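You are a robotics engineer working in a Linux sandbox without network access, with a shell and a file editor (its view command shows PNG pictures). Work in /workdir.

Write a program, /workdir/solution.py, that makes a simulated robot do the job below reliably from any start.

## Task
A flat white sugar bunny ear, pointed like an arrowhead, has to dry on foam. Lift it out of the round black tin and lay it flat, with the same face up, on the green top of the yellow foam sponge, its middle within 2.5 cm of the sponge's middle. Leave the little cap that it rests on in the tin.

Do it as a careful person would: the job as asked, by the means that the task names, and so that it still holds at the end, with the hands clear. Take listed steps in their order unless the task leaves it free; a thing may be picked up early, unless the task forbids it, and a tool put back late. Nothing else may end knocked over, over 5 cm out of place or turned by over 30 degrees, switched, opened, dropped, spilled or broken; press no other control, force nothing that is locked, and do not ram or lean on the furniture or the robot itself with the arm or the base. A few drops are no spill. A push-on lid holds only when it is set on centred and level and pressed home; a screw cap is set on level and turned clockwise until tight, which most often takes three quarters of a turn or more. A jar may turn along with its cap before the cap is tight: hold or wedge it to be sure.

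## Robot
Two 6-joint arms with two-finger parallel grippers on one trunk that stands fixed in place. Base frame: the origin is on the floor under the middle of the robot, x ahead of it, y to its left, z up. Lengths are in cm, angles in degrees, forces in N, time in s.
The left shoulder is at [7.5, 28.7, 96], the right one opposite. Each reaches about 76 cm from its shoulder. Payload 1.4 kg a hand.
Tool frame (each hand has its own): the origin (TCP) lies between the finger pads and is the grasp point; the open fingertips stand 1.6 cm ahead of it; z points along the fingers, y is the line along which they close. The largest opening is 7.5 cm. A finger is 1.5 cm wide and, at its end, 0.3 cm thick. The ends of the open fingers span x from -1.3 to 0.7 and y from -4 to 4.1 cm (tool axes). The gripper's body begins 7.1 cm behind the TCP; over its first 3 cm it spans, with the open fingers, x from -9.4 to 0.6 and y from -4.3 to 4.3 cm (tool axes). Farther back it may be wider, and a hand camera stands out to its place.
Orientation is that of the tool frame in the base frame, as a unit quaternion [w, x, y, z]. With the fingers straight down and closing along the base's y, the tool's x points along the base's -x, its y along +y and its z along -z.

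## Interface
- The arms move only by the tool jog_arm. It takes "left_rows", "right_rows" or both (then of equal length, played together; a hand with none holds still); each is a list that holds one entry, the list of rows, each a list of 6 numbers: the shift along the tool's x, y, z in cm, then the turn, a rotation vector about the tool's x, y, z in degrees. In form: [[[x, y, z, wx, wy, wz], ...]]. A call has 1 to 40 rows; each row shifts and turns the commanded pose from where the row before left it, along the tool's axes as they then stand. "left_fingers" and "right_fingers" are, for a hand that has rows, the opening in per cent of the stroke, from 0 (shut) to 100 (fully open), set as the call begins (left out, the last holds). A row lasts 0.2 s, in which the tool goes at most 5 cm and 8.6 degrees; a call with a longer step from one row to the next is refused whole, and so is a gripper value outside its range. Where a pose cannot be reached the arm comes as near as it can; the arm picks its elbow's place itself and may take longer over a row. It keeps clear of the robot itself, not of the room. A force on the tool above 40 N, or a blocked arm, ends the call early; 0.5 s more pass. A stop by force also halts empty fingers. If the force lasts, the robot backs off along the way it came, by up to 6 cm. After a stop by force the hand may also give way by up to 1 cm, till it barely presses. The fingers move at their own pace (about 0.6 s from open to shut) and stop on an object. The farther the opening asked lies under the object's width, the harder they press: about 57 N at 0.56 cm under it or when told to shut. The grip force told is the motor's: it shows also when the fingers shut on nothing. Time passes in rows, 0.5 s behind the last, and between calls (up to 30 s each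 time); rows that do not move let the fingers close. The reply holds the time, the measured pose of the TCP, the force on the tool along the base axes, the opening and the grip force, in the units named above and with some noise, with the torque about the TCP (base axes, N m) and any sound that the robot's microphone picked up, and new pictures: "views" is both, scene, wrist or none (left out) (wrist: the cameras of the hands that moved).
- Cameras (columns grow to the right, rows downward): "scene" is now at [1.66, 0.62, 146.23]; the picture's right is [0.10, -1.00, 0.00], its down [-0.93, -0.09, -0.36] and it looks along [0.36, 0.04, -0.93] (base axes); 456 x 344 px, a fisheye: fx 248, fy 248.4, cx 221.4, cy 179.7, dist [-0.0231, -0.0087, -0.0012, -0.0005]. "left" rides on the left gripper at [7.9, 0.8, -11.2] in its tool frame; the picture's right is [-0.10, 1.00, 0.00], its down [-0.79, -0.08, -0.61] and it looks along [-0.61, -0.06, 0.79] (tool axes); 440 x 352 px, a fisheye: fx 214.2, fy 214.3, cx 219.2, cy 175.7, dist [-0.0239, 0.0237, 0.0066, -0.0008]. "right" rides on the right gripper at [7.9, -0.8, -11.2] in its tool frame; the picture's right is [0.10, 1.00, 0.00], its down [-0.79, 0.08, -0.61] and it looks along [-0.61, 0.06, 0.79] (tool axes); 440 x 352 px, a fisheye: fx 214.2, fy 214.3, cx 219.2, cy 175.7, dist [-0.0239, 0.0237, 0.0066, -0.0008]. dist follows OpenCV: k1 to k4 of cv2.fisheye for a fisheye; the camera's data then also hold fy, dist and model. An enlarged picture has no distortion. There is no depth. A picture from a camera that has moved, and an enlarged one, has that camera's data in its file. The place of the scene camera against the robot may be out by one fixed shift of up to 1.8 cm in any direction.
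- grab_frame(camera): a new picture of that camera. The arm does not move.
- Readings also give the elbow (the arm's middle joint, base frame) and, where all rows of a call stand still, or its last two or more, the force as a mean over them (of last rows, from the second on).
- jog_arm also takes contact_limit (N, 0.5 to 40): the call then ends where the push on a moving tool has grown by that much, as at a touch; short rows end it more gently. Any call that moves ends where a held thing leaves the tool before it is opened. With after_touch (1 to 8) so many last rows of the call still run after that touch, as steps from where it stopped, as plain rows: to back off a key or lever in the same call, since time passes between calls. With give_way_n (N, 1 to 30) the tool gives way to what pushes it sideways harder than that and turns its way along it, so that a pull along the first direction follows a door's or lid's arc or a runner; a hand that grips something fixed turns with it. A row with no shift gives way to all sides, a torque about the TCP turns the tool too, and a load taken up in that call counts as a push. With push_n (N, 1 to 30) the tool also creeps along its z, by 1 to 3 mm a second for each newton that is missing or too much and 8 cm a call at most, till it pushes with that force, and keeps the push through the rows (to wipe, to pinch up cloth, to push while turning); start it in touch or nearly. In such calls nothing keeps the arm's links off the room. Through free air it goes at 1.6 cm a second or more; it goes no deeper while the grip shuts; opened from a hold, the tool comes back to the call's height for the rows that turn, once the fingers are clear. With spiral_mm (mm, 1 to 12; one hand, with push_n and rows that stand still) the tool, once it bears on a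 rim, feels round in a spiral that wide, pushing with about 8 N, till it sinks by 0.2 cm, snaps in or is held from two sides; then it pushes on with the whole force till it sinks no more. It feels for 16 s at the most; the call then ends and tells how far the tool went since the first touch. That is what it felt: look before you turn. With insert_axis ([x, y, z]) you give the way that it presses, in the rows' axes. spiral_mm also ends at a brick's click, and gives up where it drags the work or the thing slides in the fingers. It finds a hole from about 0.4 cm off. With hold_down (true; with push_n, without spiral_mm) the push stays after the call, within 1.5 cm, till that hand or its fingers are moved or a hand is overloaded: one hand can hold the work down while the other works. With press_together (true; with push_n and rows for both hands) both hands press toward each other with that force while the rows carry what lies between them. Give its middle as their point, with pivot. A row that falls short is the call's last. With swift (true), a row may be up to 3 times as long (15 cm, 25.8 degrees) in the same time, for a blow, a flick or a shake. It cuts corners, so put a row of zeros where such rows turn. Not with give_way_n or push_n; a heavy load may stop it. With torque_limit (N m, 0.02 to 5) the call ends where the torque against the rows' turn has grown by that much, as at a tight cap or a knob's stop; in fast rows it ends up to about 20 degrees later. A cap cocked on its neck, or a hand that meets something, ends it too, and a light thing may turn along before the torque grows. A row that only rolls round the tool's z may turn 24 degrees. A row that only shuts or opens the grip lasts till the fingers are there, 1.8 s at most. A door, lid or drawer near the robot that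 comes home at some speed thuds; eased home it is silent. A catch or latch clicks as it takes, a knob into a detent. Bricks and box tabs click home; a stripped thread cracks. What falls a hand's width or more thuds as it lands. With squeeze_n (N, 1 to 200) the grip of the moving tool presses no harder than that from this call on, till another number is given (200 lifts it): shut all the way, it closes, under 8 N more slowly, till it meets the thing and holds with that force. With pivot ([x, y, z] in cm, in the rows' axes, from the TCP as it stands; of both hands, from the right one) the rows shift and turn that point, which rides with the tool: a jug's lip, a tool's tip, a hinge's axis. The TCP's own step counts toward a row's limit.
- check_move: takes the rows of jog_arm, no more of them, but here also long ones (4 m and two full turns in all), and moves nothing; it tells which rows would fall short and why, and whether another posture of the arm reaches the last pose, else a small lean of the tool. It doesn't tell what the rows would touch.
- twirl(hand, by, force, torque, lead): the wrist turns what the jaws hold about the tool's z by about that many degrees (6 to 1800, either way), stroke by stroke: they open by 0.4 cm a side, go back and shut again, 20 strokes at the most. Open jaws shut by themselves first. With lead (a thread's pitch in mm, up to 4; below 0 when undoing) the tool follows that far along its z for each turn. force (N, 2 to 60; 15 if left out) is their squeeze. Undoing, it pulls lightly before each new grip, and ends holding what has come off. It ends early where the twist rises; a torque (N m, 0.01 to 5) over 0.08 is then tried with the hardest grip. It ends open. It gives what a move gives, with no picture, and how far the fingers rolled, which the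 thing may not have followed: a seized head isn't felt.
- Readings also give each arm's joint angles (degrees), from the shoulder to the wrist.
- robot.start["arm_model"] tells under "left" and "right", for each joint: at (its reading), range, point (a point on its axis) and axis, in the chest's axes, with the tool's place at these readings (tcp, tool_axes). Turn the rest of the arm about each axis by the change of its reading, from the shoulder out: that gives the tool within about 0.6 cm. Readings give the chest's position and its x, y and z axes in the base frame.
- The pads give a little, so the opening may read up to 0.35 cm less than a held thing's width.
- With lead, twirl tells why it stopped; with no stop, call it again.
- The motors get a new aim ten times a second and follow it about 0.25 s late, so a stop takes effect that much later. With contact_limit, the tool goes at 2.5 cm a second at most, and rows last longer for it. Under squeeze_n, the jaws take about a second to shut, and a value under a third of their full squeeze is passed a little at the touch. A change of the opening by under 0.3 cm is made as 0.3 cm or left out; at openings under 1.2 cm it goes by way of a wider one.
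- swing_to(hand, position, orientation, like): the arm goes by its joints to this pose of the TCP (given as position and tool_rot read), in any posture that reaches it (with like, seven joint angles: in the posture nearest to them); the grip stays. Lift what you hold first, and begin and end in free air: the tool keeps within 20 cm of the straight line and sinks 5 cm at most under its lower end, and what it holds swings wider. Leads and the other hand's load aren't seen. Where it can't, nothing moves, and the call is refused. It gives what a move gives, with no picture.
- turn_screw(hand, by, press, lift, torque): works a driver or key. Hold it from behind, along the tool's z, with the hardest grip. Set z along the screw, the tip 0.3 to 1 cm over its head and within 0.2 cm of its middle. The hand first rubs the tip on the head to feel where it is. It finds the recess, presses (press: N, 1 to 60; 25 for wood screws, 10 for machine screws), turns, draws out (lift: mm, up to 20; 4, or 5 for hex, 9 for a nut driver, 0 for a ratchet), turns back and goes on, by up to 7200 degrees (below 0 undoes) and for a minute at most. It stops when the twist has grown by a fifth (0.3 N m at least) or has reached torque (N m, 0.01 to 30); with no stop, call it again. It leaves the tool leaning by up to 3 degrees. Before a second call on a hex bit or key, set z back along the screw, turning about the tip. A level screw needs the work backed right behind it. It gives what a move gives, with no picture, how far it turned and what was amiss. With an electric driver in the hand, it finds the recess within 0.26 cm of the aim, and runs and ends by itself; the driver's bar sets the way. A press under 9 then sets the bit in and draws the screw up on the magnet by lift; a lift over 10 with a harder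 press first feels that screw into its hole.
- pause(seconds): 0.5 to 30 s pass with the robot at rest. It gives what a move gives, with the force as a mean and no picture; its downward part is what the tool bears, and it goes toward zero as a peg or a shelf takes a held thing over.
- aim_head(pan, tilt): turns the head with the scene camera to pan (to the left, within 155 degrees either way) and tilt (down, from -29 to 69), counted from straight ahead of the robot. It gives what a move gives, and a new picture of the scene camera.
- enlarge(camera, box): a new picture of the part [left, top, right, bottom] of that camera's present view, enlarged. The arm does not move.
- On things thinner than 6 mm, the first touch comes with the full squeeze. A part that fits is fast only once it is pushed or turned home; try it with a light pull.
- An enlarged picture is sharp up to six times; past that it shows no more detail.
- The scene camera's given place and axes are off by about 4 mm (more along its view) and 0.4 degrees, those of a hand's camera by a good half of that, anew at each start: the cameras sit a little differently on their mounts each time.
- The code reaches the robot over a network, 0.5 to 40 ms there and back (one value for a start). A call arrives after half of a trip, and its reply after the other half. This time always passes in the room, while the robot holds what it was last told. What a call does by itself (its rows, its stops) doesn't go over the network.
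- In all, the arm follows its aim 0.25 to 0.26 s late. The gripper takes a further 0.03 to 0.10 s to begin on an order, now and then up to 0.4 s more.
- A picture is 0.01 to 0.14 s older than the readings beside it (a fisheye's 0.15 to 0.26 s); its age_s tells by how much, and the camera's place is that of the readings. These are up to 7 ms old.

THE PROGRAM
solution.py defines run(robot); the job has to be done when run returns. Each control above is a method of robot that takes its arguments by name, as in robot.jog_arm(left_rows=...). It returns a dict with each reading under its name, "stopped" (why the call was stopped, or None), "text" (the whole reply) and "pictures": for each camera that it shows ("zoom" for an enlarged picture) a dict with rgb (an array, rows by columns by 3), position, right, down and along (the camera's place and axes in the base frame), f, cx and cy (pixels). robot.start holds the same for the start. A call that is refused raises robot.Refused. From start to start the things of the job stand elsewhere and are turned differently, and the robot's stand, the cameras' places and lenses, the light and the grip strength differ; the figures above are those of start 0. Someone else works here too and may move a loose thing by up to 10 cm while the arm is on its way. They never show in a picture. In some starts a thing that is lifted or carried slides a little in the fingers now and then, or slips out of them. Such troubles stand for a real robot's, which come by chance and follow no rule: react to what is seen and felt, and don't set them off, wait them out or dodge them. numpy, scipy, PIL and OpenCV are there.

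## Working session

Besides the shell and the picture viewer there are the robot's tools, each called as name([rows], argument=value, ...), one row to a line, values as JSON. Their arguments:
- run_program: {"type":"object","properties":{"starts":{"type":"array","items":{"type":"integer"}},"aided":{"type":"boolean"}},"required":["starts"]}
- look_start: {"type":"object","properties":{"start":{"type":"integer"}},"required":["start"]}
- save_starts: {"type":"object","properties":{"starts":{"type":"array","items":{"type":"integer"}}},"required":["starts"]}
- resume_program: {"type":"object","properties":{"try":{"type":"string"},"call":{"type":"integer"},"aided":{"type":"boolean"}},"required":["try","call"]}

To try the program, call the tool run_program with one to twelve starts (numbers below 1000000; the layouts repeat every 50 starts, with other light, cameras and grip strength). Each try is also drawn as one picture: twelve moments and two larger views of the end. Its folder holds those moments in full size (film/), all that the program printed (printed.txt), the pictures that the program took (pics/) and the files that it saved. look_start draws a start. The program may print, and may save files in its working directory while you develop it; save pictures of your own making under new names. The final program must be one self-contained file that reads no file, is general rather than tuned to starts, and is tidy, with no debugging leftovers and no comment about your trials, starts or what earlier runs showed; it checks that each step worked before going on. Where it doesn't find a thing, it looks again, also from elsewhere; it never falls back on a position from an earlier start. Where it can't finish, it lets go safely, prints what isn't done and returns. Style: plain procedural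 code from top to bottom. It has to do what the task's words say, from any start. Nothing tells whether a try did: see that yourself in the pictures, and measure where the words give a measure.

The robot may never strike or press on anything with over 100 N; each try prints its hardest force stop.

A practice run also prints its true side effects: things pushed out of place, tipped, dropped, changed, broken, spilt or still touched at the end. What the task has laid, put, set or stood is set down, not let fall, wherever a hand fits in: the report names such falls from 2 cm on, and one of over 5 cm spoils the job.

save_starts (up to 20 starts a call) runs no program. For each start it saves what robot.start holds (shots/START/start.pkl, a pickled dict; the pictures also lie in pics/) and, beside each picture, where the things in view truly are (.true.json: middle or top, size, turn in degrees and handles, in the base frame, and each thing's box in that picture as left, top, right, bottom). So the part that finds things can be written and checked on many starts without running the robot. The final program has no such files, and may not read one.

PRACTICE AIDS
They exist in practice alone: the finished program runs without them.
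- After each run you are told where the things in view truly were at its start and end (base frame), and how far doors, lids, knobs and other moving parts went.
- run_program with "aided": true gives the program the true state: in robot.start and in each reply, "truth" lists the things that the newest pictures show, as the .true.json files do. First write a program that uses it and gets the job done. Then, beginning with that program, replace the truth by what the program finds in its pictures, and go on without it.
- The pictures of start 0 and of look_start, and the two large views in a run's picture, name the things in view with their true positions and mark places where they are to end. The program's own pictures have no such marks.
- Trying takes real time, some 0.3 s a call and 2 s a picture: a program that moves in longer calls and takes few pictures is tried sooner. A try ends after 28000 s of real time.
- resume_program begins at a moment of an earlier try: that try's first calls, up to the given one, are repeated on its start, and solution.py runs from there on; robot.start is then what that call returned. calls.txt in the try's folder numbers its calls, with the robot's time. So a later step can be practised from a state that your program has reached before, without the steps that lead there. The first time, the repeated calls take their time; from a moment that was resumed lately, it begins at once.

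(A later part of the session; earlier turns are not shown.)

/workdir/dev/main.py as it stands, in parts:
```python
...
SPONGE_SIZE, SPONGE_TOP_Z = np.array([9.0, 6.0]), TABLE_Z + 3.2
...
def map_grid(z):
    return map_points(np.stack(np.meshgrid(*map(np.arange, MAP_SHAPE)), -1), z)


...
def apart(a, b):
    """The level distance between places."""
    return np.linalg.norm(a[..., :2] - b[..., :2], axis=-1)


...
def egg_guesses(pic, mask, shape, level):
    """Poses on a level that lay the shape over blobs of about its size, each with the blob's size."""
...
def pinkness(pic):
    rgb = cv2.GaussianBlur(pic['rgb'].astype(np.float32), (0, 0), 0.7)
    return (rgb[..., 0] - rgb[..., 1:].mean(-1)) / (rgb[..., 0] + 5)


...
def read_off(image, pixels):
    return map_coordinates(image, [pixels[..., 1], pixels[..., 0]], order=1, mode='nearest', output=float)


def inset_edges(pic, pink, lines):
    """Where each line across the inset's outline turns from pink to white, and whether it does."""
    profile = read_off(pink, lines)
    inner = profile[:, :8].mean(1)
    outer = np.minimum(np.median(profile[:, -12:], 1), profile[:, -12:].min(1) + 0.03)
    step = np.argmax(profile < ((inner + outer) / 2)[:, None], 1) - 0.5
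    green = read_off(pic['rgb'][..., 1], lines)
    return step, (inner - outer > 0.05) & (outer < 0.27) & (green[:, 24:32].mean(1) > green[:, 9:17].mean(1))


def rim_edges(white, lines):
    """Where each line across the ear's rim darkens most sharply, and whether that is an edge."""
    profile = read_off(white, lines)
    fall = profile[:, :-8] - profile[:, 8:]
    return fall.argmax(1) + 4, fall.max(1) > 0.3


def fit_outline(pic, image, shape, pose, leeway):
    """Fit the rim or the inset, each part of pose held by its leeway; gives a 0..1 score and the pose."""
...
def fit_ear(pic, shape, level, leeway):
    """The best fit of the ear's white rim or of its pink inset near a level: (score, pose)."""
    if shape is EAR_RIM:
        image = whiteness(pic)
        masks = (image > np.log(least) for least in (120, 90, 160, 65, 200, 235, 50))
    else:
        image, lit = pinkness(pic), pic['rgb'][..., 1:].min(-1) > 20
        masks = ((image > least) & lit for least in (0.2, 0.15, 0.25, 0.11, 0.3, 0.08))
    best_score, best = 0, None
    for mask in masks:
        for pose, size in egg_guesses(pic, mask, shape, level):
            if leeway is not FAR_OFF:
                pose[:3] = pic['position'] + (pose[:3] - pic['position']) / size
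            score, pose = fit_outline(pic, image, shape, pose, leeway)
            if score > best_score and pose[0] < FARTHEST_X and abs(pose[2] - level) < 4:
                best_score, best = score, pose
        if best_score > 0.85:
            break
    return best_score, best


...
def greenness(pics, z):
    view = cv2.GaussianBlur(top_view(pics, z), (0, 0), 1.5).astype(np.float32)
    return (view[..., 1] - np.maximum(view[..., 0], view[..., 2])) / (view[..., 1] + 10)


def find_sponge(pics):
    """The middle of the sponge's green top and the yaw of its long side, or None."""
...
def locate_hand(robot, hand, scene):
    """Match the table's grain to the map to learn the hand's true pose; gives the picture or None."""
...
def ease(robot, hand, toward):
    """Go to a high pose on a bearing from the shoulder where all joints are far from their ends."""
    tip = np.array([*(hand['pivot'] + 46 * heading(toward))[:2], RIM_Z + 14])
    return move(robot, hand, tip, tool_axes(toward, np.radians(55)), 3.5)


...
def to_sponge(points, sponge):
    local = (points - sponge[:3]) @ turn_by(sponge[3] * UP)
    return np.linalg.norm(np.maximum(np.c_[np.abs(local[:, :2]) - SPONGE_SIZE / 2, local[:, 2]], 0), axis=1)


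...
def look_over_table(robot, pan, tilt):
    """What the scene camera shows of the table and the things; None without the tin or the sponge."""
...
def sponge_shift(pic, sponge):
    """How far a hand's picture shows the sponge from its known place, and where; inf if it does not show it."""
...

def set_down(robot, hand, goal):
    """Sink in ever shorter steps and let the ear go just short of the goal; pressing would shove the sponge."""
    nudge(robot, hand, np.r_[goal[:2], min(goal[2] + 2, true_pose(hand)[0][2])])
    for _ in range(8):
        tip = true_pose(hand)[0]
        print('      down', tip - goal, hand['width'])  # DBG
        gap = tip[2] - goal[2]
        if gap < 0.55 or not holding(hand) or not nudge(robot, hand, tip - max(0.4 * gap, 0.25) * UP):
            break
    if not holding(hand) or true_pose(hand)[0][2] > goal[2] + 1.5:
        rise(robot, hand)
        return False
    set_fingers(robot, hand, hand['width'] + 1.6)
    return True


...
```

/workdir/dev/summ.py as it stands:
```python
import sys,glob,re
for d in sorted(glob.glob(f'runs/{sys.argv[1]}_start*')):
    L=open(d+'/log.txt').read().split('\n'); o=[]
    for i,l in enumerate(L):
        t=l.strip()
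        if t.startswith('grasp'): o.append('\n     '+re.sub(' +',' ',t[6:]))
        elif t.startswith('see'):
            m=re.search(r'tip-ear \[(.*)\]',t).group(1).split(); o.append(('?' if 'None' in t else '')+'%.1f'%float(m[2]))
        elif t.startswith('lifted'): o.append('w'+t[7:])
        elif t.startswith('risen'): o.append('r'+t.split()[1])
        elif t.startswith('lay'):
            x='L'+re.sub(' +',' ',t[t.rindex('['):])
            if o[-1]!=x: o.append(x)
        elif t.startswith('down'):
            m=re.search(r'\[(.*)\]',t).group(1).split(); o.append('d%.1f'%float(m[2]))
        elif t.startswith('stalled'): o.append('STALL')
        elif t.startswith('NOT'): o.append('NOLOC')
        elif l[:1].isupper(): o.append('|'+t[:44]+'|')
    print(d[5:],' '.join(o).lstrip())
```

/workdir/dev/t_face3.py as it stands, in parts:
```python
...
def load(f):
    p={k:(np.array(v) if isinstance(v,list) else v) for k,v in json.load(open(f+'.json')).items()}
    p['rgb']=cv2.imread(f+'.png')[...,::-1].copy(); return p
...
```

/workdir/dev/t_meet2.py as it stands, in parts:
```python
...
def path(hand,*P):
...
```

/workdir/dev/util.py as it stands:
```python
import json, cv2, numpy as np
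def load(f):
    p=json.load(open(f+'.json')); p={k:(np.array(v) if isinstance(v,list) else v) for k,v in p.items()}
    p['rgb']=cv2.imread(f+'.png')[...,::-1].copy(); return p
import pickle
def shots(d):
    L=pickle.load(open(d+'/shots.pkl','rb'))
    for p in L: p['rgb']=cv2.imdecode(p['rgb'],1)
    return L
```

run_program(starts=[1400,1405,1426,1402,1407,1410,1414,1428,1432,1434,1437,1438])

```text
start 1400: the program ran to its end; ended at 92 s after 60 calls; force stops 0; side effects: none; picture: runs/066_start1400/film.png
truly, at the start (base frame, cm): sugar bunny ear middle [51.0, -15.0, 77.7], turned 0.0 degrees; sponge middle [48.7, 18.1, 77.6]; cake tin middle [51.0, -15.0, 79.7], turned -90.0 degrees
truly, at the end (base frame, cm): sugar bunny ear middle [48.8, 18.3, 79.4], turned -50.0 degrees; sponge middle [48.7, 18.1, 77.6]; cake tin middle [51.0, -15.0, 79.7], turned -90.0 degrees
truly, parts that move: golden syrup bottle flip lid turns from 0 (shut) to 150 (open) degrees: -0 at the start, -0 to -0 on the way, -0 at the end
Sponge off by [-4.18 -8.16  0.  ]
Done: the ear lies pink face up on the sponge, 0.5 cm from its middle.

start 1405: the program ran to its end; ended at 117 s after 67 calls; force stops 0; side effects: ear on the floor; ear was dropped, not set down; picture: runs/066_start1405/film.png
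truly, at the start (base frame, cm): sugar bunny ear middle [55.5, -12.0, 77.7], turned 0.0 degrees; sponge middle [50.3, 22.9, 77.6]
truly, at the end (base frame, cm): sugar bunny ear middle [27.8, 26.0, 0.2], turned 177.0 degrees; sponge middle [50.3, 22.9, 77.6]
truly, parts that move: golden syrup bottle flip lid turns from 0 (shut) to 150 (open) degrees: -0 at the start, -0 to -0 on the way, -0 at the end
Sponge off by [-3.58  7.75  0.  ]
The right hand stopped early: stopped in row 12 (right hand): the held thing left the tool; the commanded pose is now the measured one
The tin is not seen.
Not done: the ear, the tin or the sponge could not be found.

start 1426: the program ran to its end; ended at 88 s after 59 calls; force stops 0; side effects: none; picture: runs/066_start1426/film.png
truly, at the start (base frame, cm): sugar bunny ear middle [56.0, -8.8, 77.7], turned 0.0 degrees; sponge middle [60.7, 9.9, 77.6]; cake tin middle [56.0, -8.8, 79.7], turned -90.0 degrees
truly, at the end (base frame, cm): sugar bunny ear middle [60.4, 10.0, 79.4], turned -63.0 degrees; sponge middle [60.6, 10.1, 77.6]
truly, parts that move: golden syrup bottle flip lid turns from 0 (shut) to 150 (open) degrees: -0 at the start, -0 to -0 on the way, -0 at the end
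Sponge off by [-1.12 -4.36  0.  ]
Done: the ear lies pink face up on the sponge, 0.2 cm from its middle.

start 1402: the program ran to its end; ended at 88 s after 59 calls; force stops 0; side effects: none; picture: runs/066_start1402/film.png
truly, at the start (base frame, cm): sugar bunny ear middle [38.6, -7.0, 77.7], turned 0.0 degrees; sponge middle [40.8, 19.5, 77.6]; tub lid middle [59.1, 16.5, 76.4], turned -90.0 degrees; cake tin middle [38.6, -7.0, 79.7], turned -90.0 degrees; lid middle [38.6, -7.0, 76.9], turned -90.0 degrees; ramekin middle [55.1, -4.5, 78.3], turned -90.0 degrees; frosting tub middle [72.0, 27.2, 80.6], turned -90.0 degrees
truly, at the end (base frame, cm): sugar bunny ear middle [41.0, 19.2, 79.4], turned 73.0 degrees; sponge middle [40.8, 19.5, 77.6]
truly, parts that move: golden syrup bottle flip lid turns from 0 (shut) to 150 (open) degrees: -0 at the start, -0 to -0 on the way, -0 at the end
Sponge off by [-0.31 -8.96  0.  ]
Done: the ear lies pink face up on the sponge, 0.3 cm from its middle.

start 1407: the program ran to its end; ended at 89 s after 58 calls; force stops 0; side effects: none; picture: runs/066_start1407/film.png
truly, at the start (base frame, cm): sugar bunny ear middle [51.0, -12.9, 77.7], turned 0.0 degrees; sponge middle [59.5, 20.4, 77.6]; cake tin middle [51.0, -12.9, 79.7], turned -90.0 degrees; lid middle [51.0, -12.9, 76.9], turned -90.0 degrees
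truly, at the end (base frame, cm): sugar bunny ear middle [58.4, 19.7, 79.4], turned -43.0 degrees; sponge middle [59.5, 20.4, 77.6]
truly, parts that move: golden syrup bottle flip lid turns from 0 (shut) to 150 (open) degrees: -0 at the start, -0 to -0 on the way, -0 at the end
Sponge off by [ 4.84 -7.52  0.  ]
Done: the ear lies pink face up on the sponge, 1.0 cm from its middle.

start 1410: the program ran to its end; ended at 95 s after 61 calls; force stops 0; side effects: none; picture: runs/066_start1410/film.png
truly, at the start (base frame, cm): sugar bunny ear middle [51.0, -12.1, 77.7], turned 0.0 degrees; sponge middle [47.8, 10.8, 77.6]; cake tin middle [51.0, -12.1, 79.7], turned -90.0 degrees; lid middle [51.0, -12.1, 76.9], turned -90.0 degrees; ramekin middle [67.5, -9.6, 78.3], turned -90.0 degrees
truly, at the end (base frame, cm): sugar bunny ear middle [47.8, 10.7, 79.4], turned -46.0 degrees; sponge middle [47.8, 10.7, 77.6]
truly, parts that move: golden syrup bottle flip lid turns from 0 (shut) to 150 (open) degrees: -0 at the start, -0 to -0 on the way, -0 at the end
Sponge off by [-4.43  8.33  0.  ]
Done: the ear lies pink face up on the sponge, 0.2 cm from its middle.

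start 1414: the program ran to its end; ended at 635 s after 391 calls; force stops 0; side effects: ear tipped; picture: runs/066_start1414/film.png
truly, at the start (base frame, cm): sugar bunny ear middle [51.0, -7.6, 77.7], turned 0.0 degrees; sponge middle [52.4, 20.0, 77.6]; cake tin middle [51.0, -7.6, 79.7], turned -90.0 degrees
truly, at the end (base frame, cm): sugar bunny ear middle [52.3, 19.9, 79.4], turned -16.0 degrees; sponge middle [52.1, 20.0, 77.6]
truly, parts that move: golden syrup bottle flip lid turns from 0 (shut) to 150 (open) degrees: -0 at the start, -0 to -0 on the way, -0 at the end
Sponge off by [-1.6 -6.7  0. ]
The right hand stopped early: stopped in row 17 (right hand): the held thing left the tool; the commanded pose is now the measured one
The ear is not where it was seen.
The ear is not where it was seen.
The right hand stopped early: stopped in row 7 (right hand): the held thing left the tool; the commanded pose is now the measured one
The left hand stopped early: out of reach
The right hand stopped early: stopped in row 7 (right hand): the held thing left the tool; the commanded pose is now the measured one
The pink face does not show on the other side.
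The pink face does not show on the other side.
Not done: the ear has not been laid face up on the middle of the sponge.

start 1428: the program ran to its end; ended at 86 s after 58 calls; force stops 0; side effects: none; picture: runs/066_start1428/film.png
truly, at the start (base frame, cm): sugar bunny ear middle [51.0, -23.5, 77.7], turned 0.0 degrees; sponge middle [57.1, 5.5, 77.6]; cake tin middle [51.0, -23.5, 79.7], turned -90.0 degrees; lid middle [51.0, -23.5, 76.9], turned -90.0 degrees; ramekin middle [67.5, -21.0, 78.3], turned -90.0 degrees
truly, at the end (base frame, cm): sugar bunny ear middle [56.8, 5.2, 79.4], turned -54.0 degrees; sponge middle [57.1, 5.5, 77.6]; cake tin middle [51.0, -23.5, 79.7], turned -90.0 degrees; lid middle [50.5, -23.5, 76.9], turned -91.0 degrees
truly, parts that move: golden syrup bottle flip lid turns from 0 (shut) to 150 (open) degrees: -0 at the start, -0 to -0 on the way, -0 at the end
Sponge off by [-1.54 -8.91  0.  ]
Done: the ear lies pink face up on the sponge, 0.2 cm from its middle.

start 1432: the program ran to its end; ended at 89 s after 58 calls; force stops 0; side effects: none; picture: runs/066_start1432/film.png
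truly, at the start (base frame, cm): sugar bunny ear middle [51.0, -15.8, 77.7], turned 0.0 degrees; sponge middle [58.2, 17.9, 77.6]; cake tin middle [51.0, -15.8, 79.7], turned -90.0 degrees; lid middle [51.0, -15.8, 76.9], turned -90.0 degrees
truly, at the end (base frame, cm): sugar bunny ear middle [58.0, 18.0, 79.4], turned -49.0 degrees; sponge middle [58.0, 17.7, 77.6]; cake tin middle [51.0, -15.8, 79.7], turned -90.0 degrees; lid middle [50.4, -15.8, 76.9], turned -91.0 degrees
truly, parts that move: golden syrup bottle flip lid turns from 0 (shut) to 150 (open) degrees: -0 at the start, -0 to -0 on the way, -0 at the end
Sponge off by [-6.21  4.61  0.  ]
Done: the ear lies pink face up on the sponge, 0.5 cm from its middle.

start 1434: the program ran to its end; ended at 87 s after 61 calls; force stops 0; side effects: none; picture: runs/066_start1434/film.png
truly, at the start (base frame, cm): sugar bunny ear middle [48.2, -17.0, 77.7], turned 0.0 degrees; sponge middle [55.2, 6.7, 77.6]; cake tin middle [48.2, -17.0, 79.7], turned -90.0 degrees; ramekin middle [64.7, -14.5, 78.3], turned -90.0 degrees
truly, at the end (base frame, cm): sugar bunny ear middle [55.1, 6.7, 79.4], turned -49.0 degrees; sponge middle [55.2, 6.5, 77.6]; cake tin middle [48.2, -17.0, 79.7], turned -90.0 degrees; lid middle [47.8, -17.0, 76.9], turned -91.0 degrees
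truly, parts that move: golden syrup bottle flip lid turns from 0 (shut) to 150 (open) degrees: -0 at the start, -0 to -0 on the way, -0 at the end
Sponge off by [0.16 2.12 0.  ]
Done: the ear lies pink face up on the sponge, 0.2 cm from its middle.

start 1437: the program ran to its end; ended at 89 s after 58 calls; force stops 0; side effects: none; picture: runs/066_start1437/film.png
truly, at the start (base frame, cm): sugar bunny ear middle [52.5, -12.0, 77.7], turned 0.0 degrees; sponge middle [46.2, 15.1, 77.6]; cake tin middle [52.5, -12.0, 79.7], turned -90.0 degrees
truly, at the end (base frame, cm): sugar bunny ear middle [46.1, 15.2, 79.4], turned -40.0 degrees; sponge middle [46.1, 15.0, 77.6]
truly, parts that move: golden syrup bottle flip lid turns from 0 (shut) to 150 (open) degrees: -0 at the start, -0 to -0 on the way, -0 at the end
Sponge off by [-5.07 -8.53  0.  ]
Done: the ear lies pink face up on the sponge, 0.4 cm from its middle.

start 1438: the program ran to its end; ended at 89 s after 59 calls; force stops 0; side effects: none; picture: runs/066_start1438/film.png
truly, at the start (base frame, cm): sugar bunny ear middle [46.0, -9.4, 77.7], turned 0.0 degrees; sponge middle [47.6, 12.1, 77.6]; cake tin middle [46.0, -9.4, 79.7], turned -90.0 degrees; lid middle [46.0, -9.4, 76.9], turned -90.0 degrees; ramekin middle [62.5, -6.9, 78.3], turned -90.0 degrees; tub lid middle [66.5, 14.1, 76.4], turned -90.0 degrees; golden syrup bottle flip lid middle [73.0, -12.4, 93.1], turned to -0.0 degrees (shut 0.0, open 150.0)
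truly, at the end (base frame, cm): sugar bunny ear middle [47.3, 12.3, 79.4], turned -72.0 degrees; sponge middle [47.5, 12.0, 77.6]
truly, parts that move: golden syrup bottle flip lid turns from 0 (shut) to 150 (open) degrees: -0 at the start, -0 to -0 on the way, -0 at the end
Sponge off by [-9.51  0.72  0.  ]
Done: the ear lies pink face up on the sponge, 0.4 cm from its middle.
```

```bash
cd /workdir; sed -n '/risen/,$p' runs/066_start1405/log.txt | cut -c1-330 | head -40; python dev/summ.py 066 | sed -n '/1414/,/1426/p' | cut -c1-600; grep -n -B12 -A3 -m1 "left the tool" runs/066_start1414/log.txt | cut -c1-330
```

```text
   risen 3.4 [ 53.61 -11.74  85.89]
   lay 26.52 [45.18 30.89 79.2 ] [57.23 62.  ]
   beside [-1.99 -7.55  0.  ] 3.0 3.0
      located right 141 [-0.99  1.05  0.19] [-1.27 -2.42  0.76] tip [43.36 22.45 87.46]
      share 0.03 [49.13 23.67 79.2   1.65]
      sponge [49.13 23.67 79.2   1.65] w 3.4
The right hand stopped early: stopped in row 12 (right hand): the held thing left the tool; the commanded pose is now the measured one
       ['t: 46.5', "right joints allow a turn about the tool's z of: [110.0, -120.0]", 'heard: thud, thud', 'stopped in row 12 (right hand): the held thing left the tool; the commanded pose is now the measured one'] [29.9, 10.1, 0.0, 124.4, -11.0, 96.1, 2.4] tip [46.17 -6.5  91.6 ] slack 14.37689877146352 17.10299454629005
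      tin score 0.23 0.22
The tin is not seen.
   lay 23.37 [45.51 31.39 79.2 ] [57.23 62.  ]
   beside [-2.31 -8.06  0.  ] 3.0 3.0
      parked True [ 0.04 -0.1  -0.02]
      parked True [-0.05 -0.21  0.05]
      tin score 0.51 0.17
      ear scores [0.31 0.38 0.42 0.67 0.33 0.  ]
   scene tin [ 54.2 -11.   83.5] sponge [49.42 24.1  79.2   1.66] ear None None
      tin score 0.49 0.17
      ear scores [0.   0.42 0.   0.4  0.38 0.  ]
   scene tin [ 53.96 -11.12  83.5 ] sponge [49.22 23.92 79.2   1.65] ear None None
      tin score 0.52 0.25
      ear scores [0.44 0.29 0.42 0.53 0.46 0.14]
   scene tin [ 54.56 -11.12  83.5 ] sponge [49.7  24.21 79.2   1.66] ear None None
      located left 130 [-0.71  1.37  0.15] [ 0.98 -0.03  2.17] tip [27.08 46.2  99.8 ]
      located left 409 [-0.21  1.63 -0.12] [0.15 0.36 2.41] tip [59.14 30.7  92.01]
      ear scores [0 0]
      located left 449 [-0.21  1.19 -0.26] [0.54 0.64 2.65] tip [55.54 16.01 90.14]
      ear scores [0 0]
      parked True [ 0.27  0.06 -0.11]
      located right 158 [-1.83  0.47 -0.29] [-2.68 -3.35  1.21] tip [ 26.74 -46.31  99.55]
      located right 193 [-1.05  0.86  0.03] [-1.52 -2.54  2.05] tip [51.33 -5.28 92.31]
      ear scores [0.   0.57]
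      located right 417 [-1.32  0.08  0.07] [-1.81 -2.89  1.15] tip [ 56.73 -18.2   92.16]
      ear scores [0 0]
      parked True [-0.37 -0.12  0.18]
Not done: the ear, the tin or the sponge could not be found.
066_start1414 |Sponge off by [-1.6 -6.7  0. ]| 
     right 2.47 [90. 25. -5.] slack 7.4 0.8 -0.1 -0.6 -0.8 w3.41 r3.41 L[42.66 38. ] |The right hand stopped early: stopped in row| L[45.97 50. ] |The ear is not where it was seen.| |The ear is not where it was seen.| 
     right 32.21 [-30. -10. 0.] slack 4.8 ?1.9 ?1.3 ?0.9 ?0.8 ?0.4 ?0.4 ?0.4 ?0.4 |The right hand stopped early: stopped in row| w0.57 r0.57 |The left hand stopped early: out of reach| ?1.4 ?0.5 ?0.1 ?0.1 w2.05 |The right hand stopped early: stopped in row| r0.0 ?1.6 ?1.2 ?0.8 ?0.7 ?0.3 ?0.1 ?0.0 w3.37 r3.39 L[12.58 23. ] d2.2 d1.7 d0.9 d0.6 d0.3 
     left 2.14 [ 0. 22.5 0. ] slack 11.3 ?1.4 ?0.5 ?-0.0 ?-0.1 w2.07 r2.07 7.5 |The pink face does not show on the other sid| L[-14.07 23. ] d2.1 d2.2 d1.6 d0.9 d0.6 d0.3 
     left 0.39 [ 0. 12.5 0. ] slack 7.0 
     left 0.39 [ 0. 12.5 0. ] slack 7.0 ?1.2 ?0.4 ?-0.1 ?-0.2 w2.07 r2.07 7.5 |The pink face does not show on the other sid| L[-14.13 14. ] d2.5 d1.4 d0.8 d0.4 
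     left 2.5 [ 0. 12.5 0. ] slack 7.3 |Not done: the ear has not been laid face up |
066_start1426 |Sponge off by [-1.12 -4.36  0.  ]| 
29-      see [51.49 -9.01 77.45  6.25  0.01  0.01] 1.0 w 4.8 tip-ear [-0.03 -0.59 -0.09]
30-         lead 0.69 0.52
31-      see [51.49 -9.   77.47  6.27  0.    0.01] 1.0 w 4.8 tip-ear [ 0.   -0.57 -0.64]
32-      see [51.34 -8.94 77.45  6.25  0.02  0.01] 1.0 w 3.41 tip-ear [ 0.08 -0.61 -0.8 ]
33-         lead -0.5 3.2
34-   lifted 3.41
35-   risen 3.41 [51.02 -9.83 85.96]
36-   lay 1.94 [51.13 11.61 79.2 ] [42.66 38.  ]
37-   beside [0. 0. 0.] 4.5 4.5
38-      located right 345 [ 0.52 -1.67 -0.43] [ 0.01 -0.28  1.24] tip [49.9  10.31 87.23]
39-      share 0.03 [52.26 17.67 79.2   2.59]
40-      sponge [52.26 17.67 79.2   2.59] w 3.41
41:The right hand stopped early: stopped in row 17 (right hand): the held thing left the tool; the commanded pose is now the measured one
42-       ['t: 46.4', "right joints allow a turn about the tool's z of: [120.0, -120.0]", 'heard: thud', 'stopped in row 17 (right hand): the held thing left the tool; the commanded pose is now the measured one'] [12.7, 5.7, 0.0, 117.2, 10.0, 97.9, 2.8] tip [ 49.55 -24.22  92.83] slack 16.960602383260817 17.43539291179833
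43-      tin score 0.58 0.23
44-      ear scores [0.39 0.44 0.4  0.51 0.42 0.  ]
```

View /workdir/runs/066_start1405/film.png

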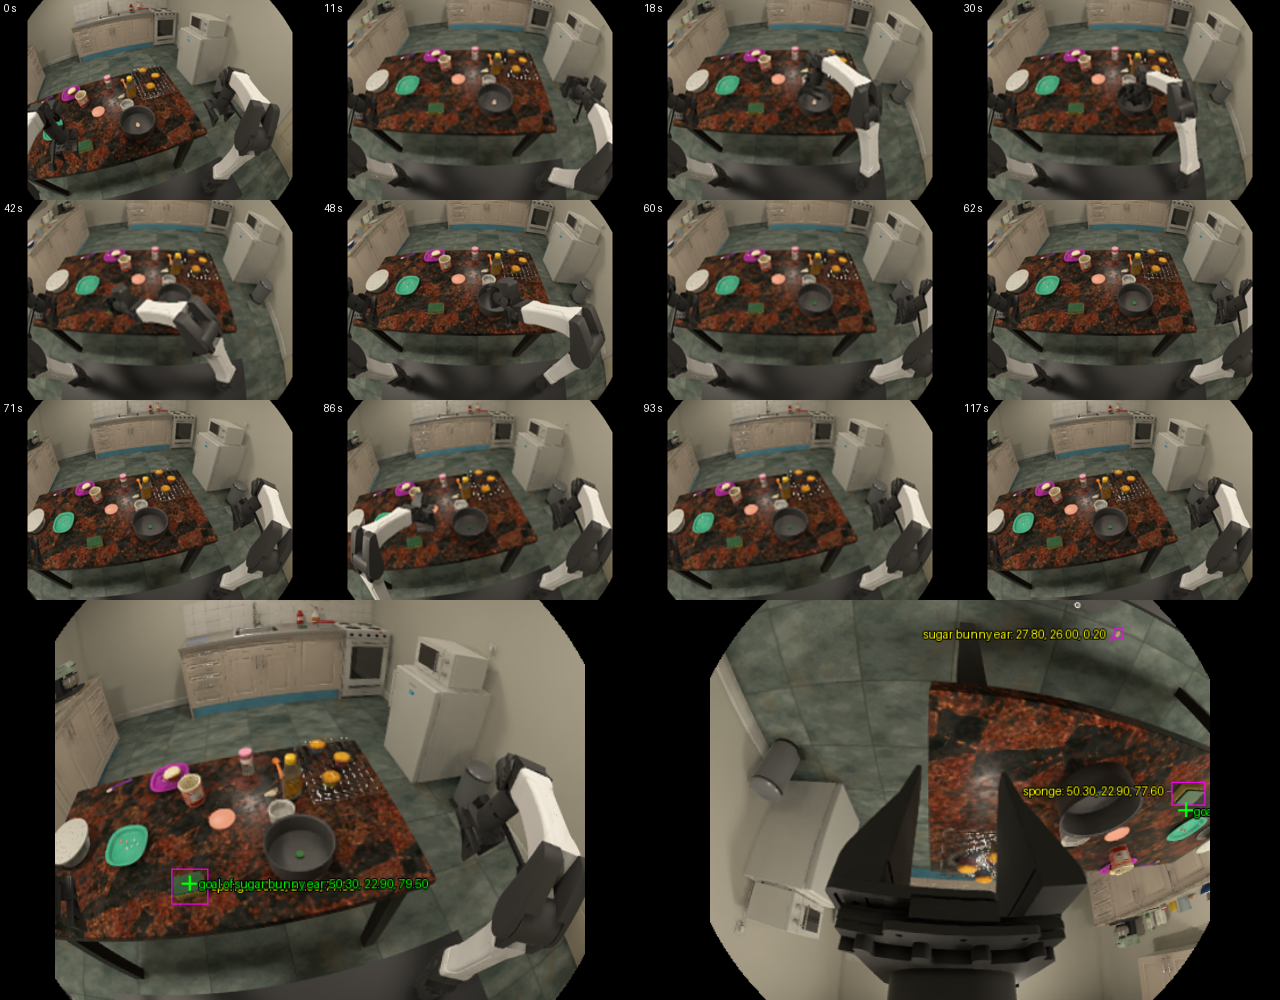

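```bash
cd /workdir; grep -n -B14 -A2 "pink face does not" runs/066_start1414/log.txt | cut -c1-200; grep -n "      see .* tip-ear .* [78]\.[0-9]* *\]" runs/05[789]_*/log.txt runs/060*/log.txt runs/062*/log.txt | cut -c1-170 | head -30; sed -n '/^def take_over/,/^def sponge_shift/p' dev/main.py | head -50
```

```text
302-      see None 0 w 3.5 tip-ear [0.12 0.66 1.38]
303-         lead 0.9 1.01
304-      see None 0 w 3.5 tip-ear [0.07 0.72 0.49]
305-         lead 1.01 0.61
306-      see None 0 w 3.5 tip-ear [ 0.02  0.76 -0.04]
307-         lead 1.1 0.25
308-      feel [ 0.21  0.79 -0.09]
309-         lead 1.29 0.25
310-      feel [ 0.21  0.78 -0.1 ]
311-      see None 0 w 2.11 tip-ear [-0.34  0.74 -0.11]
312-         lead -1.52 3.2
313-   lifted 2.07
314-   risen 2.07 [45.63  8.65 86.23]
315-      see [48.82 95.35  8.79  3.41 -0.02  0.24] 0.29 w 4.66 tip-ear [0.16 0.44 7.46]
316:The pink face does not show on the other side.
317-      parked True [-0.15 -0.21  0.48]
318-   lay 0.08 [52.64 18.31 79.2 ] [-14.07  23.  ]
--
377-      arrived [0.34 0.11 1.02]
378-   approach 82.2 [53.26 18.46 79.2   6.17  0.05 -0.  ] 1.0
379-      pink -0.002 False
380-         lead 1.08 2.78
381-      see None 0 w 3.37 tip-ear [-1.19  0.21  1.25]
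382-         lead 1.0 0.88
383-      see None 0 w 3.37 tip-ear [-1.06  0.16  0.39]
384-         lead 1.02 0.51
385-      see None 0 w 3.37 tip-ear [-0.95  0.12 -0.07]
386-      see None 0 w 2.07 tip-ear [-0.95  0.22 -0.24]
387-         lead -0.9 3.2
388-   lifted 2.07
389-   risen 2.07 [51.96 19.   86.29]
390-      see [49.63 95.12  6.37  6.3  -0.   -0.  ] 0.33 w 4.66 tip-ear [-0.03  0.48  7.54]
391:The pink face does not show on the other side.
392-      parked True [-0.1  -0.07  0.13]
393-   lay 0.2 [52.67 18.26 79.2 ] [-14.13  14.  ]
runs/057_start807/log.txt:117:      see [49.72 93.85  6.78  6.21  0.    0.01] 1.0 w 4.79 tip-ear [-0.42  0.93  7.86]
runs/057_start809/log.txt:63:      see [ 48.98 -95.43   7.2    6.34  -0.02  -0.  ] 0.99 w 4.81 tip-ear [-0.11  0.02  7.66]
runs/057_start812/log.txt:53:      see [ 48.18 -94.68   7.41   3.44  -0.05   0.02] 1.0 w 4.71 tip-ear [ 0.3  -1.01  7.19]
runs/057_start816/log.txt:90:      see [49.03 94.6   6.95  6.43  0.01  0.05] 1.0 w 4.76 tip-ear [0.63 0.6  7.41]
runs/058_start711/log.txt:76:      see [50.41 94.74  6.93  6.27  0.03 -0.  ] 1.0 w 4.8 tip-ear [-0.59  0.12  7.69]
runs/058_start800/log.txt:109:      see [48.34 94.85  7.31  3.22 -0.02 -0.01] 1.0 w 4.72 tip-ear [0.27 0.68 7.5 ]
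runs/058_start807/log.txt:72:      see [50.18 94.58  6.76  6.19 -0.02 -0.01] 1.0 w 4.79 tip-ear [-0.74  0.91  7.86]
runs/058_start821/log.txt:64:      see [ 50.73 -94.9    6.25   3.19  -0.07  -0.02] 1.0 w 4.81 tip-ear [-1.71 -0.74  8.15]
runs/058_start821/log.txt:141:      see [46.86 94.21  6.5   3.22  0.07 -0.13] 1.0 w 4.75 tip-ear [2.2 1.6 8.1]
runs/058_start929/log.txt:93:      see [ 46.85 -94.87   7.41   2.95   0.04   0.09] 1.0 w 4.79 tip-ear [ 1.66 -0.45  7.03]
runs/060_start1111/log.txt:161:      see [50.29 93.26  6.52  6.19  0.01  0.02] 0.99 w 4.8 tip-ear [-0.41  2.01  7.84]
runs/060_start1116/log.txt:78:      see [ 49.92 -95.65   7.63   6.27  -0.02  -0.03] 1.0 w 4.8 tip-ear [0.16 0.05 7.15]
runs/060_start1123/log.txt:122:      see [49.34 95.02  7.2   3.09 -0.04  0.01] 1.0 w 4.71 tip-ear [-0.45  0.6   7.58]
runs/062_start255/log.txt:112:      see [49.83 93.83  6.39  3.09 -0.03 -0.02] 1.0 w 4.7 tip-ear [-0.64  2.05  7.98]
def take_over(robot, hand, ear, yaw):
    """Come up to the ear that the other hand holds and pinch it between that hand's fingers."""
    for height in (8, 5, 3):
        tip, width = grip(ear, yaw, TAKER_TILT, DEEP)
        if not move(robot, hand, tip + height * UP, tool_axes(yaw, TAKER_TILT)):
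            return None
        if height == 8:
            set_fingers(robot, hand, width + 1.3)
        ear = track(robot, hand, ear, HELD, 3.0)
        if ear is None:
            print('The pink face does not show on the other side.')
            return None
    return pinch(robot, hand, ear, yaw, TAKER_TILT, DEEP, HELD)


def turn_over(robot, giver, taker, rim, tilt):
    """Hold the ear up on edge and let the other hand take it from its pink side; gives its rim there."""
    side = taker['side']
    swing, quarter = turn_by(np.radians(15) * side * UP), turn_by([side * np.pi / 2, 0, 0])
    ease(robot, taker, np.radians(20) * side)
    ease(robot, giver, np.radians(30) * side)
    taken = None
    meeting = np.array([45, 20 * side, RIM_Z + 11])
    if move(robot, giver, meeting, swing @ quarter @ tool_axes(0, tilt)) and holding(giver):
        taker['frame'] = swing @ quarter.T
        tip, axes = true_pose(giver)
        points = (tip + rim @ axes.T) @ taker['frame']
        middle = points.mean(0)
        ear = np.r_[middle - EAR_THICKNESS / 2 * UP, np.arctan2(*(points[0] - middle)[1::-1]), 0, 0]
        taken = take_over(robot, taker, ear, side * np.pi / 2)
        taker['frame'] = np.eye(3)
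    empty, full = (taker, giver) if taken is None else (giver, taker)
    set_fingers(robot, empty, 5.0)
    tip, axes = true_pose(empty)
    move(robot, empty, tip - axes[:, 2] * max(0, 7 - np.linalg.norm(tip - true_pose(full)[0])), axes, 1.5)
    ease(robot, empty, np.radians(20) * empty['side'])
    park(robot, empty)
    ease(robot, full, np.radians(30) * empty['side'])
    return taken


def sponge_shift(pic, sponge):
```

```bash
cd /workdir; python - <<'E'
import pickle,cv2,numpy as np
S=pickle.load(open('runs/066_start1414/shots.pkl','rb'))
sel=[s for s in S if s['line'] in (314,389,315,390,377,378,379)]
print([s['line'] for s in S][-30:])
im=[cv2.imdecode(s['rgb'],1)[...,::-1] for s in sel]
print([i.shape for i in im],[s['line'] for s in sel])
cv2.imwrite('dev/a.png',np.hstack([cv2.resize(i,(440,440)) for i in im]))
E
```

```text
[250, 255, 285, 285, 288, 292, 295, 298, 301, 303, 305, 310, 314, 351, 355, 358, 361, 367, 371, 374, 377, 380, 382, 384, 385, 389, 422, 426, 429, 432]
[(440, 440, 3), (440, 440, 3), (440, 440, 3)] [314, 377, 389]
```

View /workdir/dev/a.png

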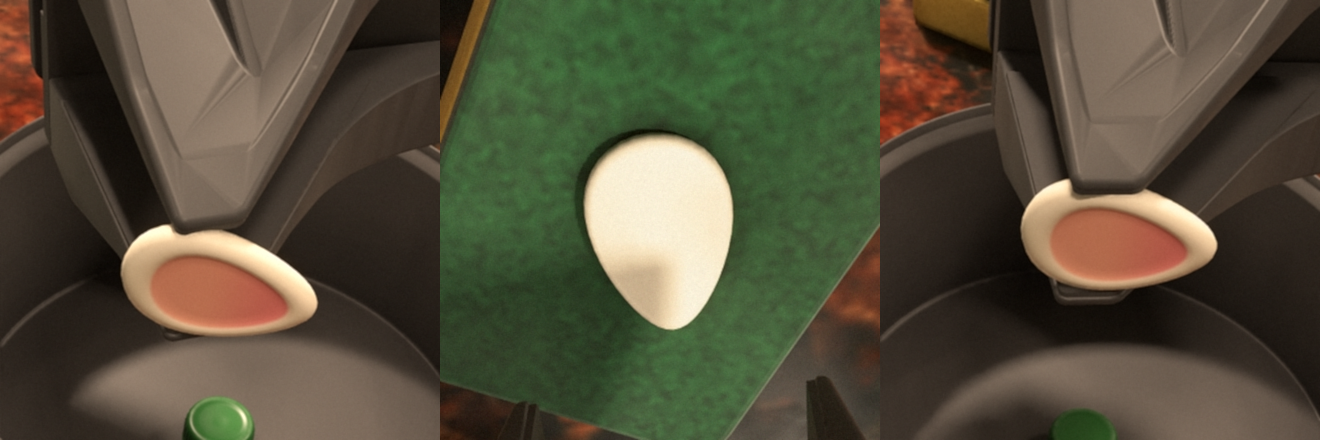

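```bash
cd /workdir; cat dev/t_pink.py; python - <<'E'
import pickle,cv2,numpy as np,sys
sys.path.insert(0,'dev')
import main as M
S=pickle.load(open('runs/066_start1414/shots.pkl','rb'))
for s in S:
    if s['line'] in (314,389):
        pic=dict(s,rgb=cv2.imdecode(s['rgb'],1))
        p=M.pinkness(pic); h=p.shape[0]
        y=int(h*(0.66 if s['line']==314 else 0.55))
        print(p.shape, p[y,int(h*.25):int(h*.78):5].round(2))
        print(pic['rgb'][y,int(h*.25):int(h*.78):14].tolist())
        for least in (0.2, 0.15, 0.25, 0.11, 0.3, 0.08,0.36):
            for pose,size in M.egg_guesses(pic,(p>least)&(pic['rgb'][...,1:].min(-1)>20),M.PINK_INSET,s['point'][2]):
                pose[:3] = pic['position'] + (pose[:3] - pic['position']) / size
                print(least,size.round(2),M.fit_outline(pic,p,M.PINK_INSET,pose,M.HELD))
E
```

```text
import sys, pickle, time, glob; sys.path.insert(0,'dev')
from main import *
from util import load, shots
import main
main.print=lambda *a: None
def contrast(pic,ear):
    rgb=cv2.GaussianBlur(pic['rgb'].astype(np.float32),(0,0),0.7)
    im=(rgb[...,0]+rgb[...,2]-2*rgb[...,1])/(rgb[...,0]+5)
    inset=outline(ear,PINK_INSET); m=inset.mean(0)
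    inner,border=(read_off(im,project(pic,m+(inset-m)*k)) for k in (0.7,1.2))
    return '%.2f(%.2f)'%(np.percentile(inner,75)-np.median(border),np.percentile(inner,75))
for d in sorted(sum([glob.glob('runs/'+g) for g in sys.argv[1:]],[])):
    fs=[f[:-4] for f in sorted(glob.glob(d+'/pics/*zoom.png'))]
    fs=[f for f in fs if load(f)['position'][2]>130]
    o=[]
    for k in range(0,min(len(fs),12),3):
        pic=load(fs[k+1]); s,e=max([fit_ear(pic,sh,CAP_TOP_Z,FAR_OFF) for sh in (PINK_INSET,EAR_RIM)],key=lambda f:f[0])
        if s>0.76: o.append(contrast(pic,e))
    o.append('|')
    try:
      for p in shots(d):
        h=p['tip'][0][2]-p['point'][2]
        if abs(p['point'][1])<60 and h>2.2 and p['point'][2]<81:
            s,e=fit_ear(p,PINK_INSET,p['point'][2],LYING)
            t='P'
            if s<0.6: s,e=fit_ear(p,EAR_RIM,p['point'][2],LYING); t='R'
            if s>0.45: o.append(t+contrast(p,e))
    except FileNotFoundError: pass
    print(d[5:],' '.join(o),flush=True)
(440, 440) [0.24 0.27 0.29 0.29 0.29 0.28 0.28 0.28 0.37 0.47 0.48 0.48 0.47 0.47 0.47 0.48 0.48 0.47 0.48 0.48 0.48 0.48 0.49 0.49 0.5  0.5  0.51 0.51 0.52 0.52 0.53 0.54 0.55 0.46 0.3  0.27 0.25 0.24 0.22
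 0.18 0.13 0.26 0.22 0.21 0.2  0.19 0.23]
[[26, 21, 16], [63, 48, 33], [182, 149, 111], [186, 119, 85], [182, 109, 78], [181, 108, 78], [181, 109, 78], [182, 108, 77], [181, 105, 76], [181, 100, 74], [179, 95, 73], [172, 86, 68], [159, 119, 86], [240, 200, 157], [255, 233, 186], [49, 41, 34], [69, 59, 52]]
0.25 1.32 (np.float64(0.2916666666666667), array([48.82, 95.35,  8.79,  3.41, -0.02,  0.24]))
0.25 1.32 (np.float64(0.2777777777777778), array([48.98, 94.79,  7.95,  6.16, -0.  , -0.  ]))
0.3 1.07 (0, array([48.83, 94.86,  8.  ,  3.  ,  0.  ,  0.  ]))
0.3 1.07 (0, array([49.02, 94.69,  7.83,  6.15,  0.01,  0.  ]))
0.36 1.03 (0, array([48.85, 94.32,  7.37,  3.01,  0.  ,  0.  ]))
0.36 1.03 (0, array([49.03, 94.3 ,  7.37,  6.15,  0.  ,  0.  ]))
(440, 440) [0.24 0.27 0.29 0.29 0.29 0.3  0.37 0.28 0.28 0.27 0.28 0.28 0.4  0.47 0.48 0.47 0.47 0.47 0.48 0.48 0.48 0.48 0.48 0.48 0.48 0.48 0.49 0.5  0.5  0.51 0.51 0.51 0.52 0.53 0.54 0.53 0.55 0.55 0.53
 0.33 0.27 0.26 0.25 0.24 0.24 0.21 0.26]
[[22, 18, 14], [20, 15, 10], [17, 12, 8], [166, 138, 101], [184, 148, 111], [176, 105, 75], [179, 107, 76], [178, 106, 76], [178, 106, 76], [179, 105, 76], [176, 98, 73], [176, 94, 72], [174, 88, 69], [165, 81, 65], [165, 131, 95], [223, 187, 146], [245, 212, 169]]
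0.25 1.24 (0, array([49.04, 98.11, 10.1 ,  2.65,  0.49,  0.08]))
0.25 1.24 (np.float64(0.3333333333333333), array([49.63, 95.12,  6.37,  6.3 , -0.  , -0.  ]))
0.3 1.01 (0, array([49.43, 95.48,  6.82,  3.15,  0.  ,  0.  ]))
0.3 1.01 (np.float64(0.3194444444444444), array([49.64, 95.09,  6.32,  6.31,  0.01,  0.  ]))
0.36 0.97 (0, array([49.47, 94.99,  6.2 ,  3.15,  0.  ,  0.  ]))
0.36 0.97 (np.float64(0.3194444444444444), array([49.64, 95.19,  6.45,  6.3 ,  0.01,  0.  ]))
```

```bash
cd /workdir; cat dev/util.py | head -40; nproc; cp dev/main.py dev/main_v10.py; python - <<'E'
s=open('dev/main.py').read()
s=s.replace("(outer < 0.27)","(outer < np.clip(0.72 * inner, 0.27, 0.38))")
s=s.replace("for least in (0.2, 0.15, 0.25, 0.11, 0.3, 0.08))","for least in (0.2, 0.15, 0.25, 0.11, 0.3, 0.08, 0.38))")
old=s[s.index("def inset_edges("):s.index("def rim_edges(")]
new='''def inset_edges(pic, pink, lines):
    """Where each line across the inset's outline turns from pink to white, and whether it does."""
    profile = read_off(pink, lines)
    inner = profile[:, :8].mean(1)
    outer = np.minimum(np.median(profile[:, -12:], 1), profile[:, -12:].min(1) + 0.03)
    step = np.argmax(profile < ((inner + outer) / 2)[:, None], 1) - 0.5
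    green = read_off(pic['rgb'][..., 1], lines)
    white = outer < np.clip(0.72 * inner, 0.27, 0.38)      # warm light tints both
    return step, white & (inner - outer > 0.05) & (green[:, 24:32].mean(1) > green[:, 9:17].mean(1))


'''
s=s.replace(old,new)
old=s[s.index("def sponge_shift("):s.index("def set_down(")]
new='''def sponge_as_seen(pic, sponge):
    """The sponge's pose from a hand's picture: the known one if the picture fits it, None if it shows none."""
    if pic is None or pic['position'][2] < SPONGE_TOP_Z + 6:
        return None
    top = to_sponge(map_grid(SPONGE_TOP_Z).reshape(-1, 3), sponge) < 0.01
    print('      share', np.mean(greenness([pic], SPONGE_TOP_Z).ravel()[top] > 0.12).round(2), find_sponge([pic]))  # DBG
    if np.mean(greenness([pic], SPONGE_TOP_Z).ravel()[top] > 0.12) > 0.8:
        return sponge
    seen = find_sponge([pic])
    if seen is None or apart(seen, sponge) > 12:
        return None
    slant = apart(pic['position'], seen) / (pic['position'][2] - SPONGE_TOP_Z)
    return seen if apart(seen, sponge) > 1 + 0.7 * slant else sponge    # a grazing view is less sure


def follow_sponge(robot, hand, scene, low):
    """Check the sponge's place from the hand, or else with the head; True if the hand has to come again."""
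    sponge = sponge_as_seen(locate_hand(robot, hand, scene), scene['sponge'])
    print('      sponge', sponge, 'w', hand['width'])  # DBG
    if sponge is None and not low and not scene.get('looked again'):
        scene['looked again'] = True
        ease(robot, hand, np.radians(20) * hand['side'])
        seen = look_over_table(robot, 0, 55)
        if seen is not None:
            scene['sponge'][:] = seen['sponge']
        return True
    if sponge is None or sponge is scene['sponge']:
        return False
    scene['sponge'][:] = sponge
    return True


'''
s=s.replace(old,new)
open('dev/main.py','w').write(s)
E
cat > dev/t_cmp.py <<'E'
import sys,glob,pickle; sys.path.insert(0,'dev')
import numpy as np, cv2
import main as N, main_v10 as O
from util import load, shots
from multiprocessing import Pool
cv2.setNumThreads(1)
def one(d):
    o=[];n=0
    fs=[f[:-4] for f in sorted(glob.glob(d+'/pics/*zoom.png'))]
    P=[(f[-8:],p,N.CAP_TOP_Z,'FAR_OFF') for f,p in ((f,load(f)) for f in fs) if p['position'][2]>130][:9]
    try: P+=[(p['line'],p,p['point'][2],'LYING' if abs(p['point'][1])<60 else 'HELD') for p in shots(d) if p['point'][2]<82][::2]
    except FileNotFoundError: pass
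    for k,p,z,l in P:
        a,ea=O.fit_ear(p,O.PINK_INSET,z,getattr(O,l)); b,eb=N.fit_ear(p,N.PINK_INSET,z,getattr(N,l)); n+=1
        if max(a,b)>0.55 and (abs(a-b)>0.08 or np.linalg.norm(ea[:3]-eb[:3])>0.15): o.append(f"{k} {l} {a:.2f}->{b:.2f} {None if ea is None else ea[:3]} {eb[:3]}")
    return n,[d+' '+x for x in o]
if __name__=='__main__':
    D=sorted(sum([glob.glob('runs/'+g+'_*') for g in sys.argv[1:]],[]))
    R=Pool(4).map(one,D,1)
    print(sum(r[0] for r in R)); print('\n'.join(sum([r[1] for r in R],[])))
E
time timeout 560 python dev/t_cmp.py 066 065 060 058
```

```text
import json, cv2, numpy as np
def load(f):
    p=json.load(open(f+'.json')); p={k:(np.array(v) if isinstance(v,list) else v) for k,v in p.items()}
    p['rgb']=cv2.imread(f+'.png')[...,::-1].copy(); return p
import pickle
def shots(d):
    L=pickle.load(open(d+'/shots.pkl','rb'))
    for p in L: p['rgb']=cv2.imdecode(p['rgb'],1)
    return L
2
895
runs/058_start800 047_zoom FAR_OFF 0.49->0.57 [ 76.96 -25.67  77.5 ] [ 76.97 -25.64  77.5 ]
runs/058_start821 71 HELD 0.82->0.92 [ 50.   -99.84   9.08] [ 50.22 -95.25   6.28]
runs/060_start1111 166 HELD 0.79->1.00 [50.01 93.36  6.56] [50.01 93.31  6.53]
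runs/060_start1111 169 HELD 0.72->1.00 [50.01 93.32  6.56] [50.01 93.29  6.54]
runs/060_start1116 83 HELD 0.86->1.00 [ 49.75 -95.57   7.57] [ 49.75 -95.6    7.59]
runs/060_start1116 86 HELD 0.88->1.00 [ 49.69 -95.56   7.56] [ 49.69 -95.55   7.56]
runs/065_start1331 058_zoom FAR_OFF 0.68->0.78 [ 72.94 -49.92  77.5 ] [ 72.91 -49.92  77.5 ]
runs/065_start1339 057_zoom FAR_OFF 0.58->0.74 [ 71.54 -53.38  77.5 ] [ 71.51 -53.39  77.5 ]
runs/066_start1410 047_zoom FAR_OFF 0.56->0.67 [ 70.72 -42.75  77.5 ] [ 70.71 -42.74  77.5 ]
runs/066_start1410 070_zoom FAR_OFF 0.56->0.67 [ 70.75 -42.74  77.5 ] [ 70.72 -42.74  77.5 ]
runs/066_start1414 389 HELD 0.33->1.00 [49.63 95.12  6.37] [49.64 95.05  6.26]
runs/066_start1428 045_zoom FAR_OFF 0.47->0.60 [ 70.27 -52.6   77.5 ] [ 70.32 -52.61  77.5 ]
runs/066_start1428 066_zoom FAR_OFF 0.46->0.60 [ 70.27 -52.59  77.5 ] [ 70.31 -52.6   77.5 ]
real	2m28.914s
user	4m50.509s
sys	0m0.983s
```

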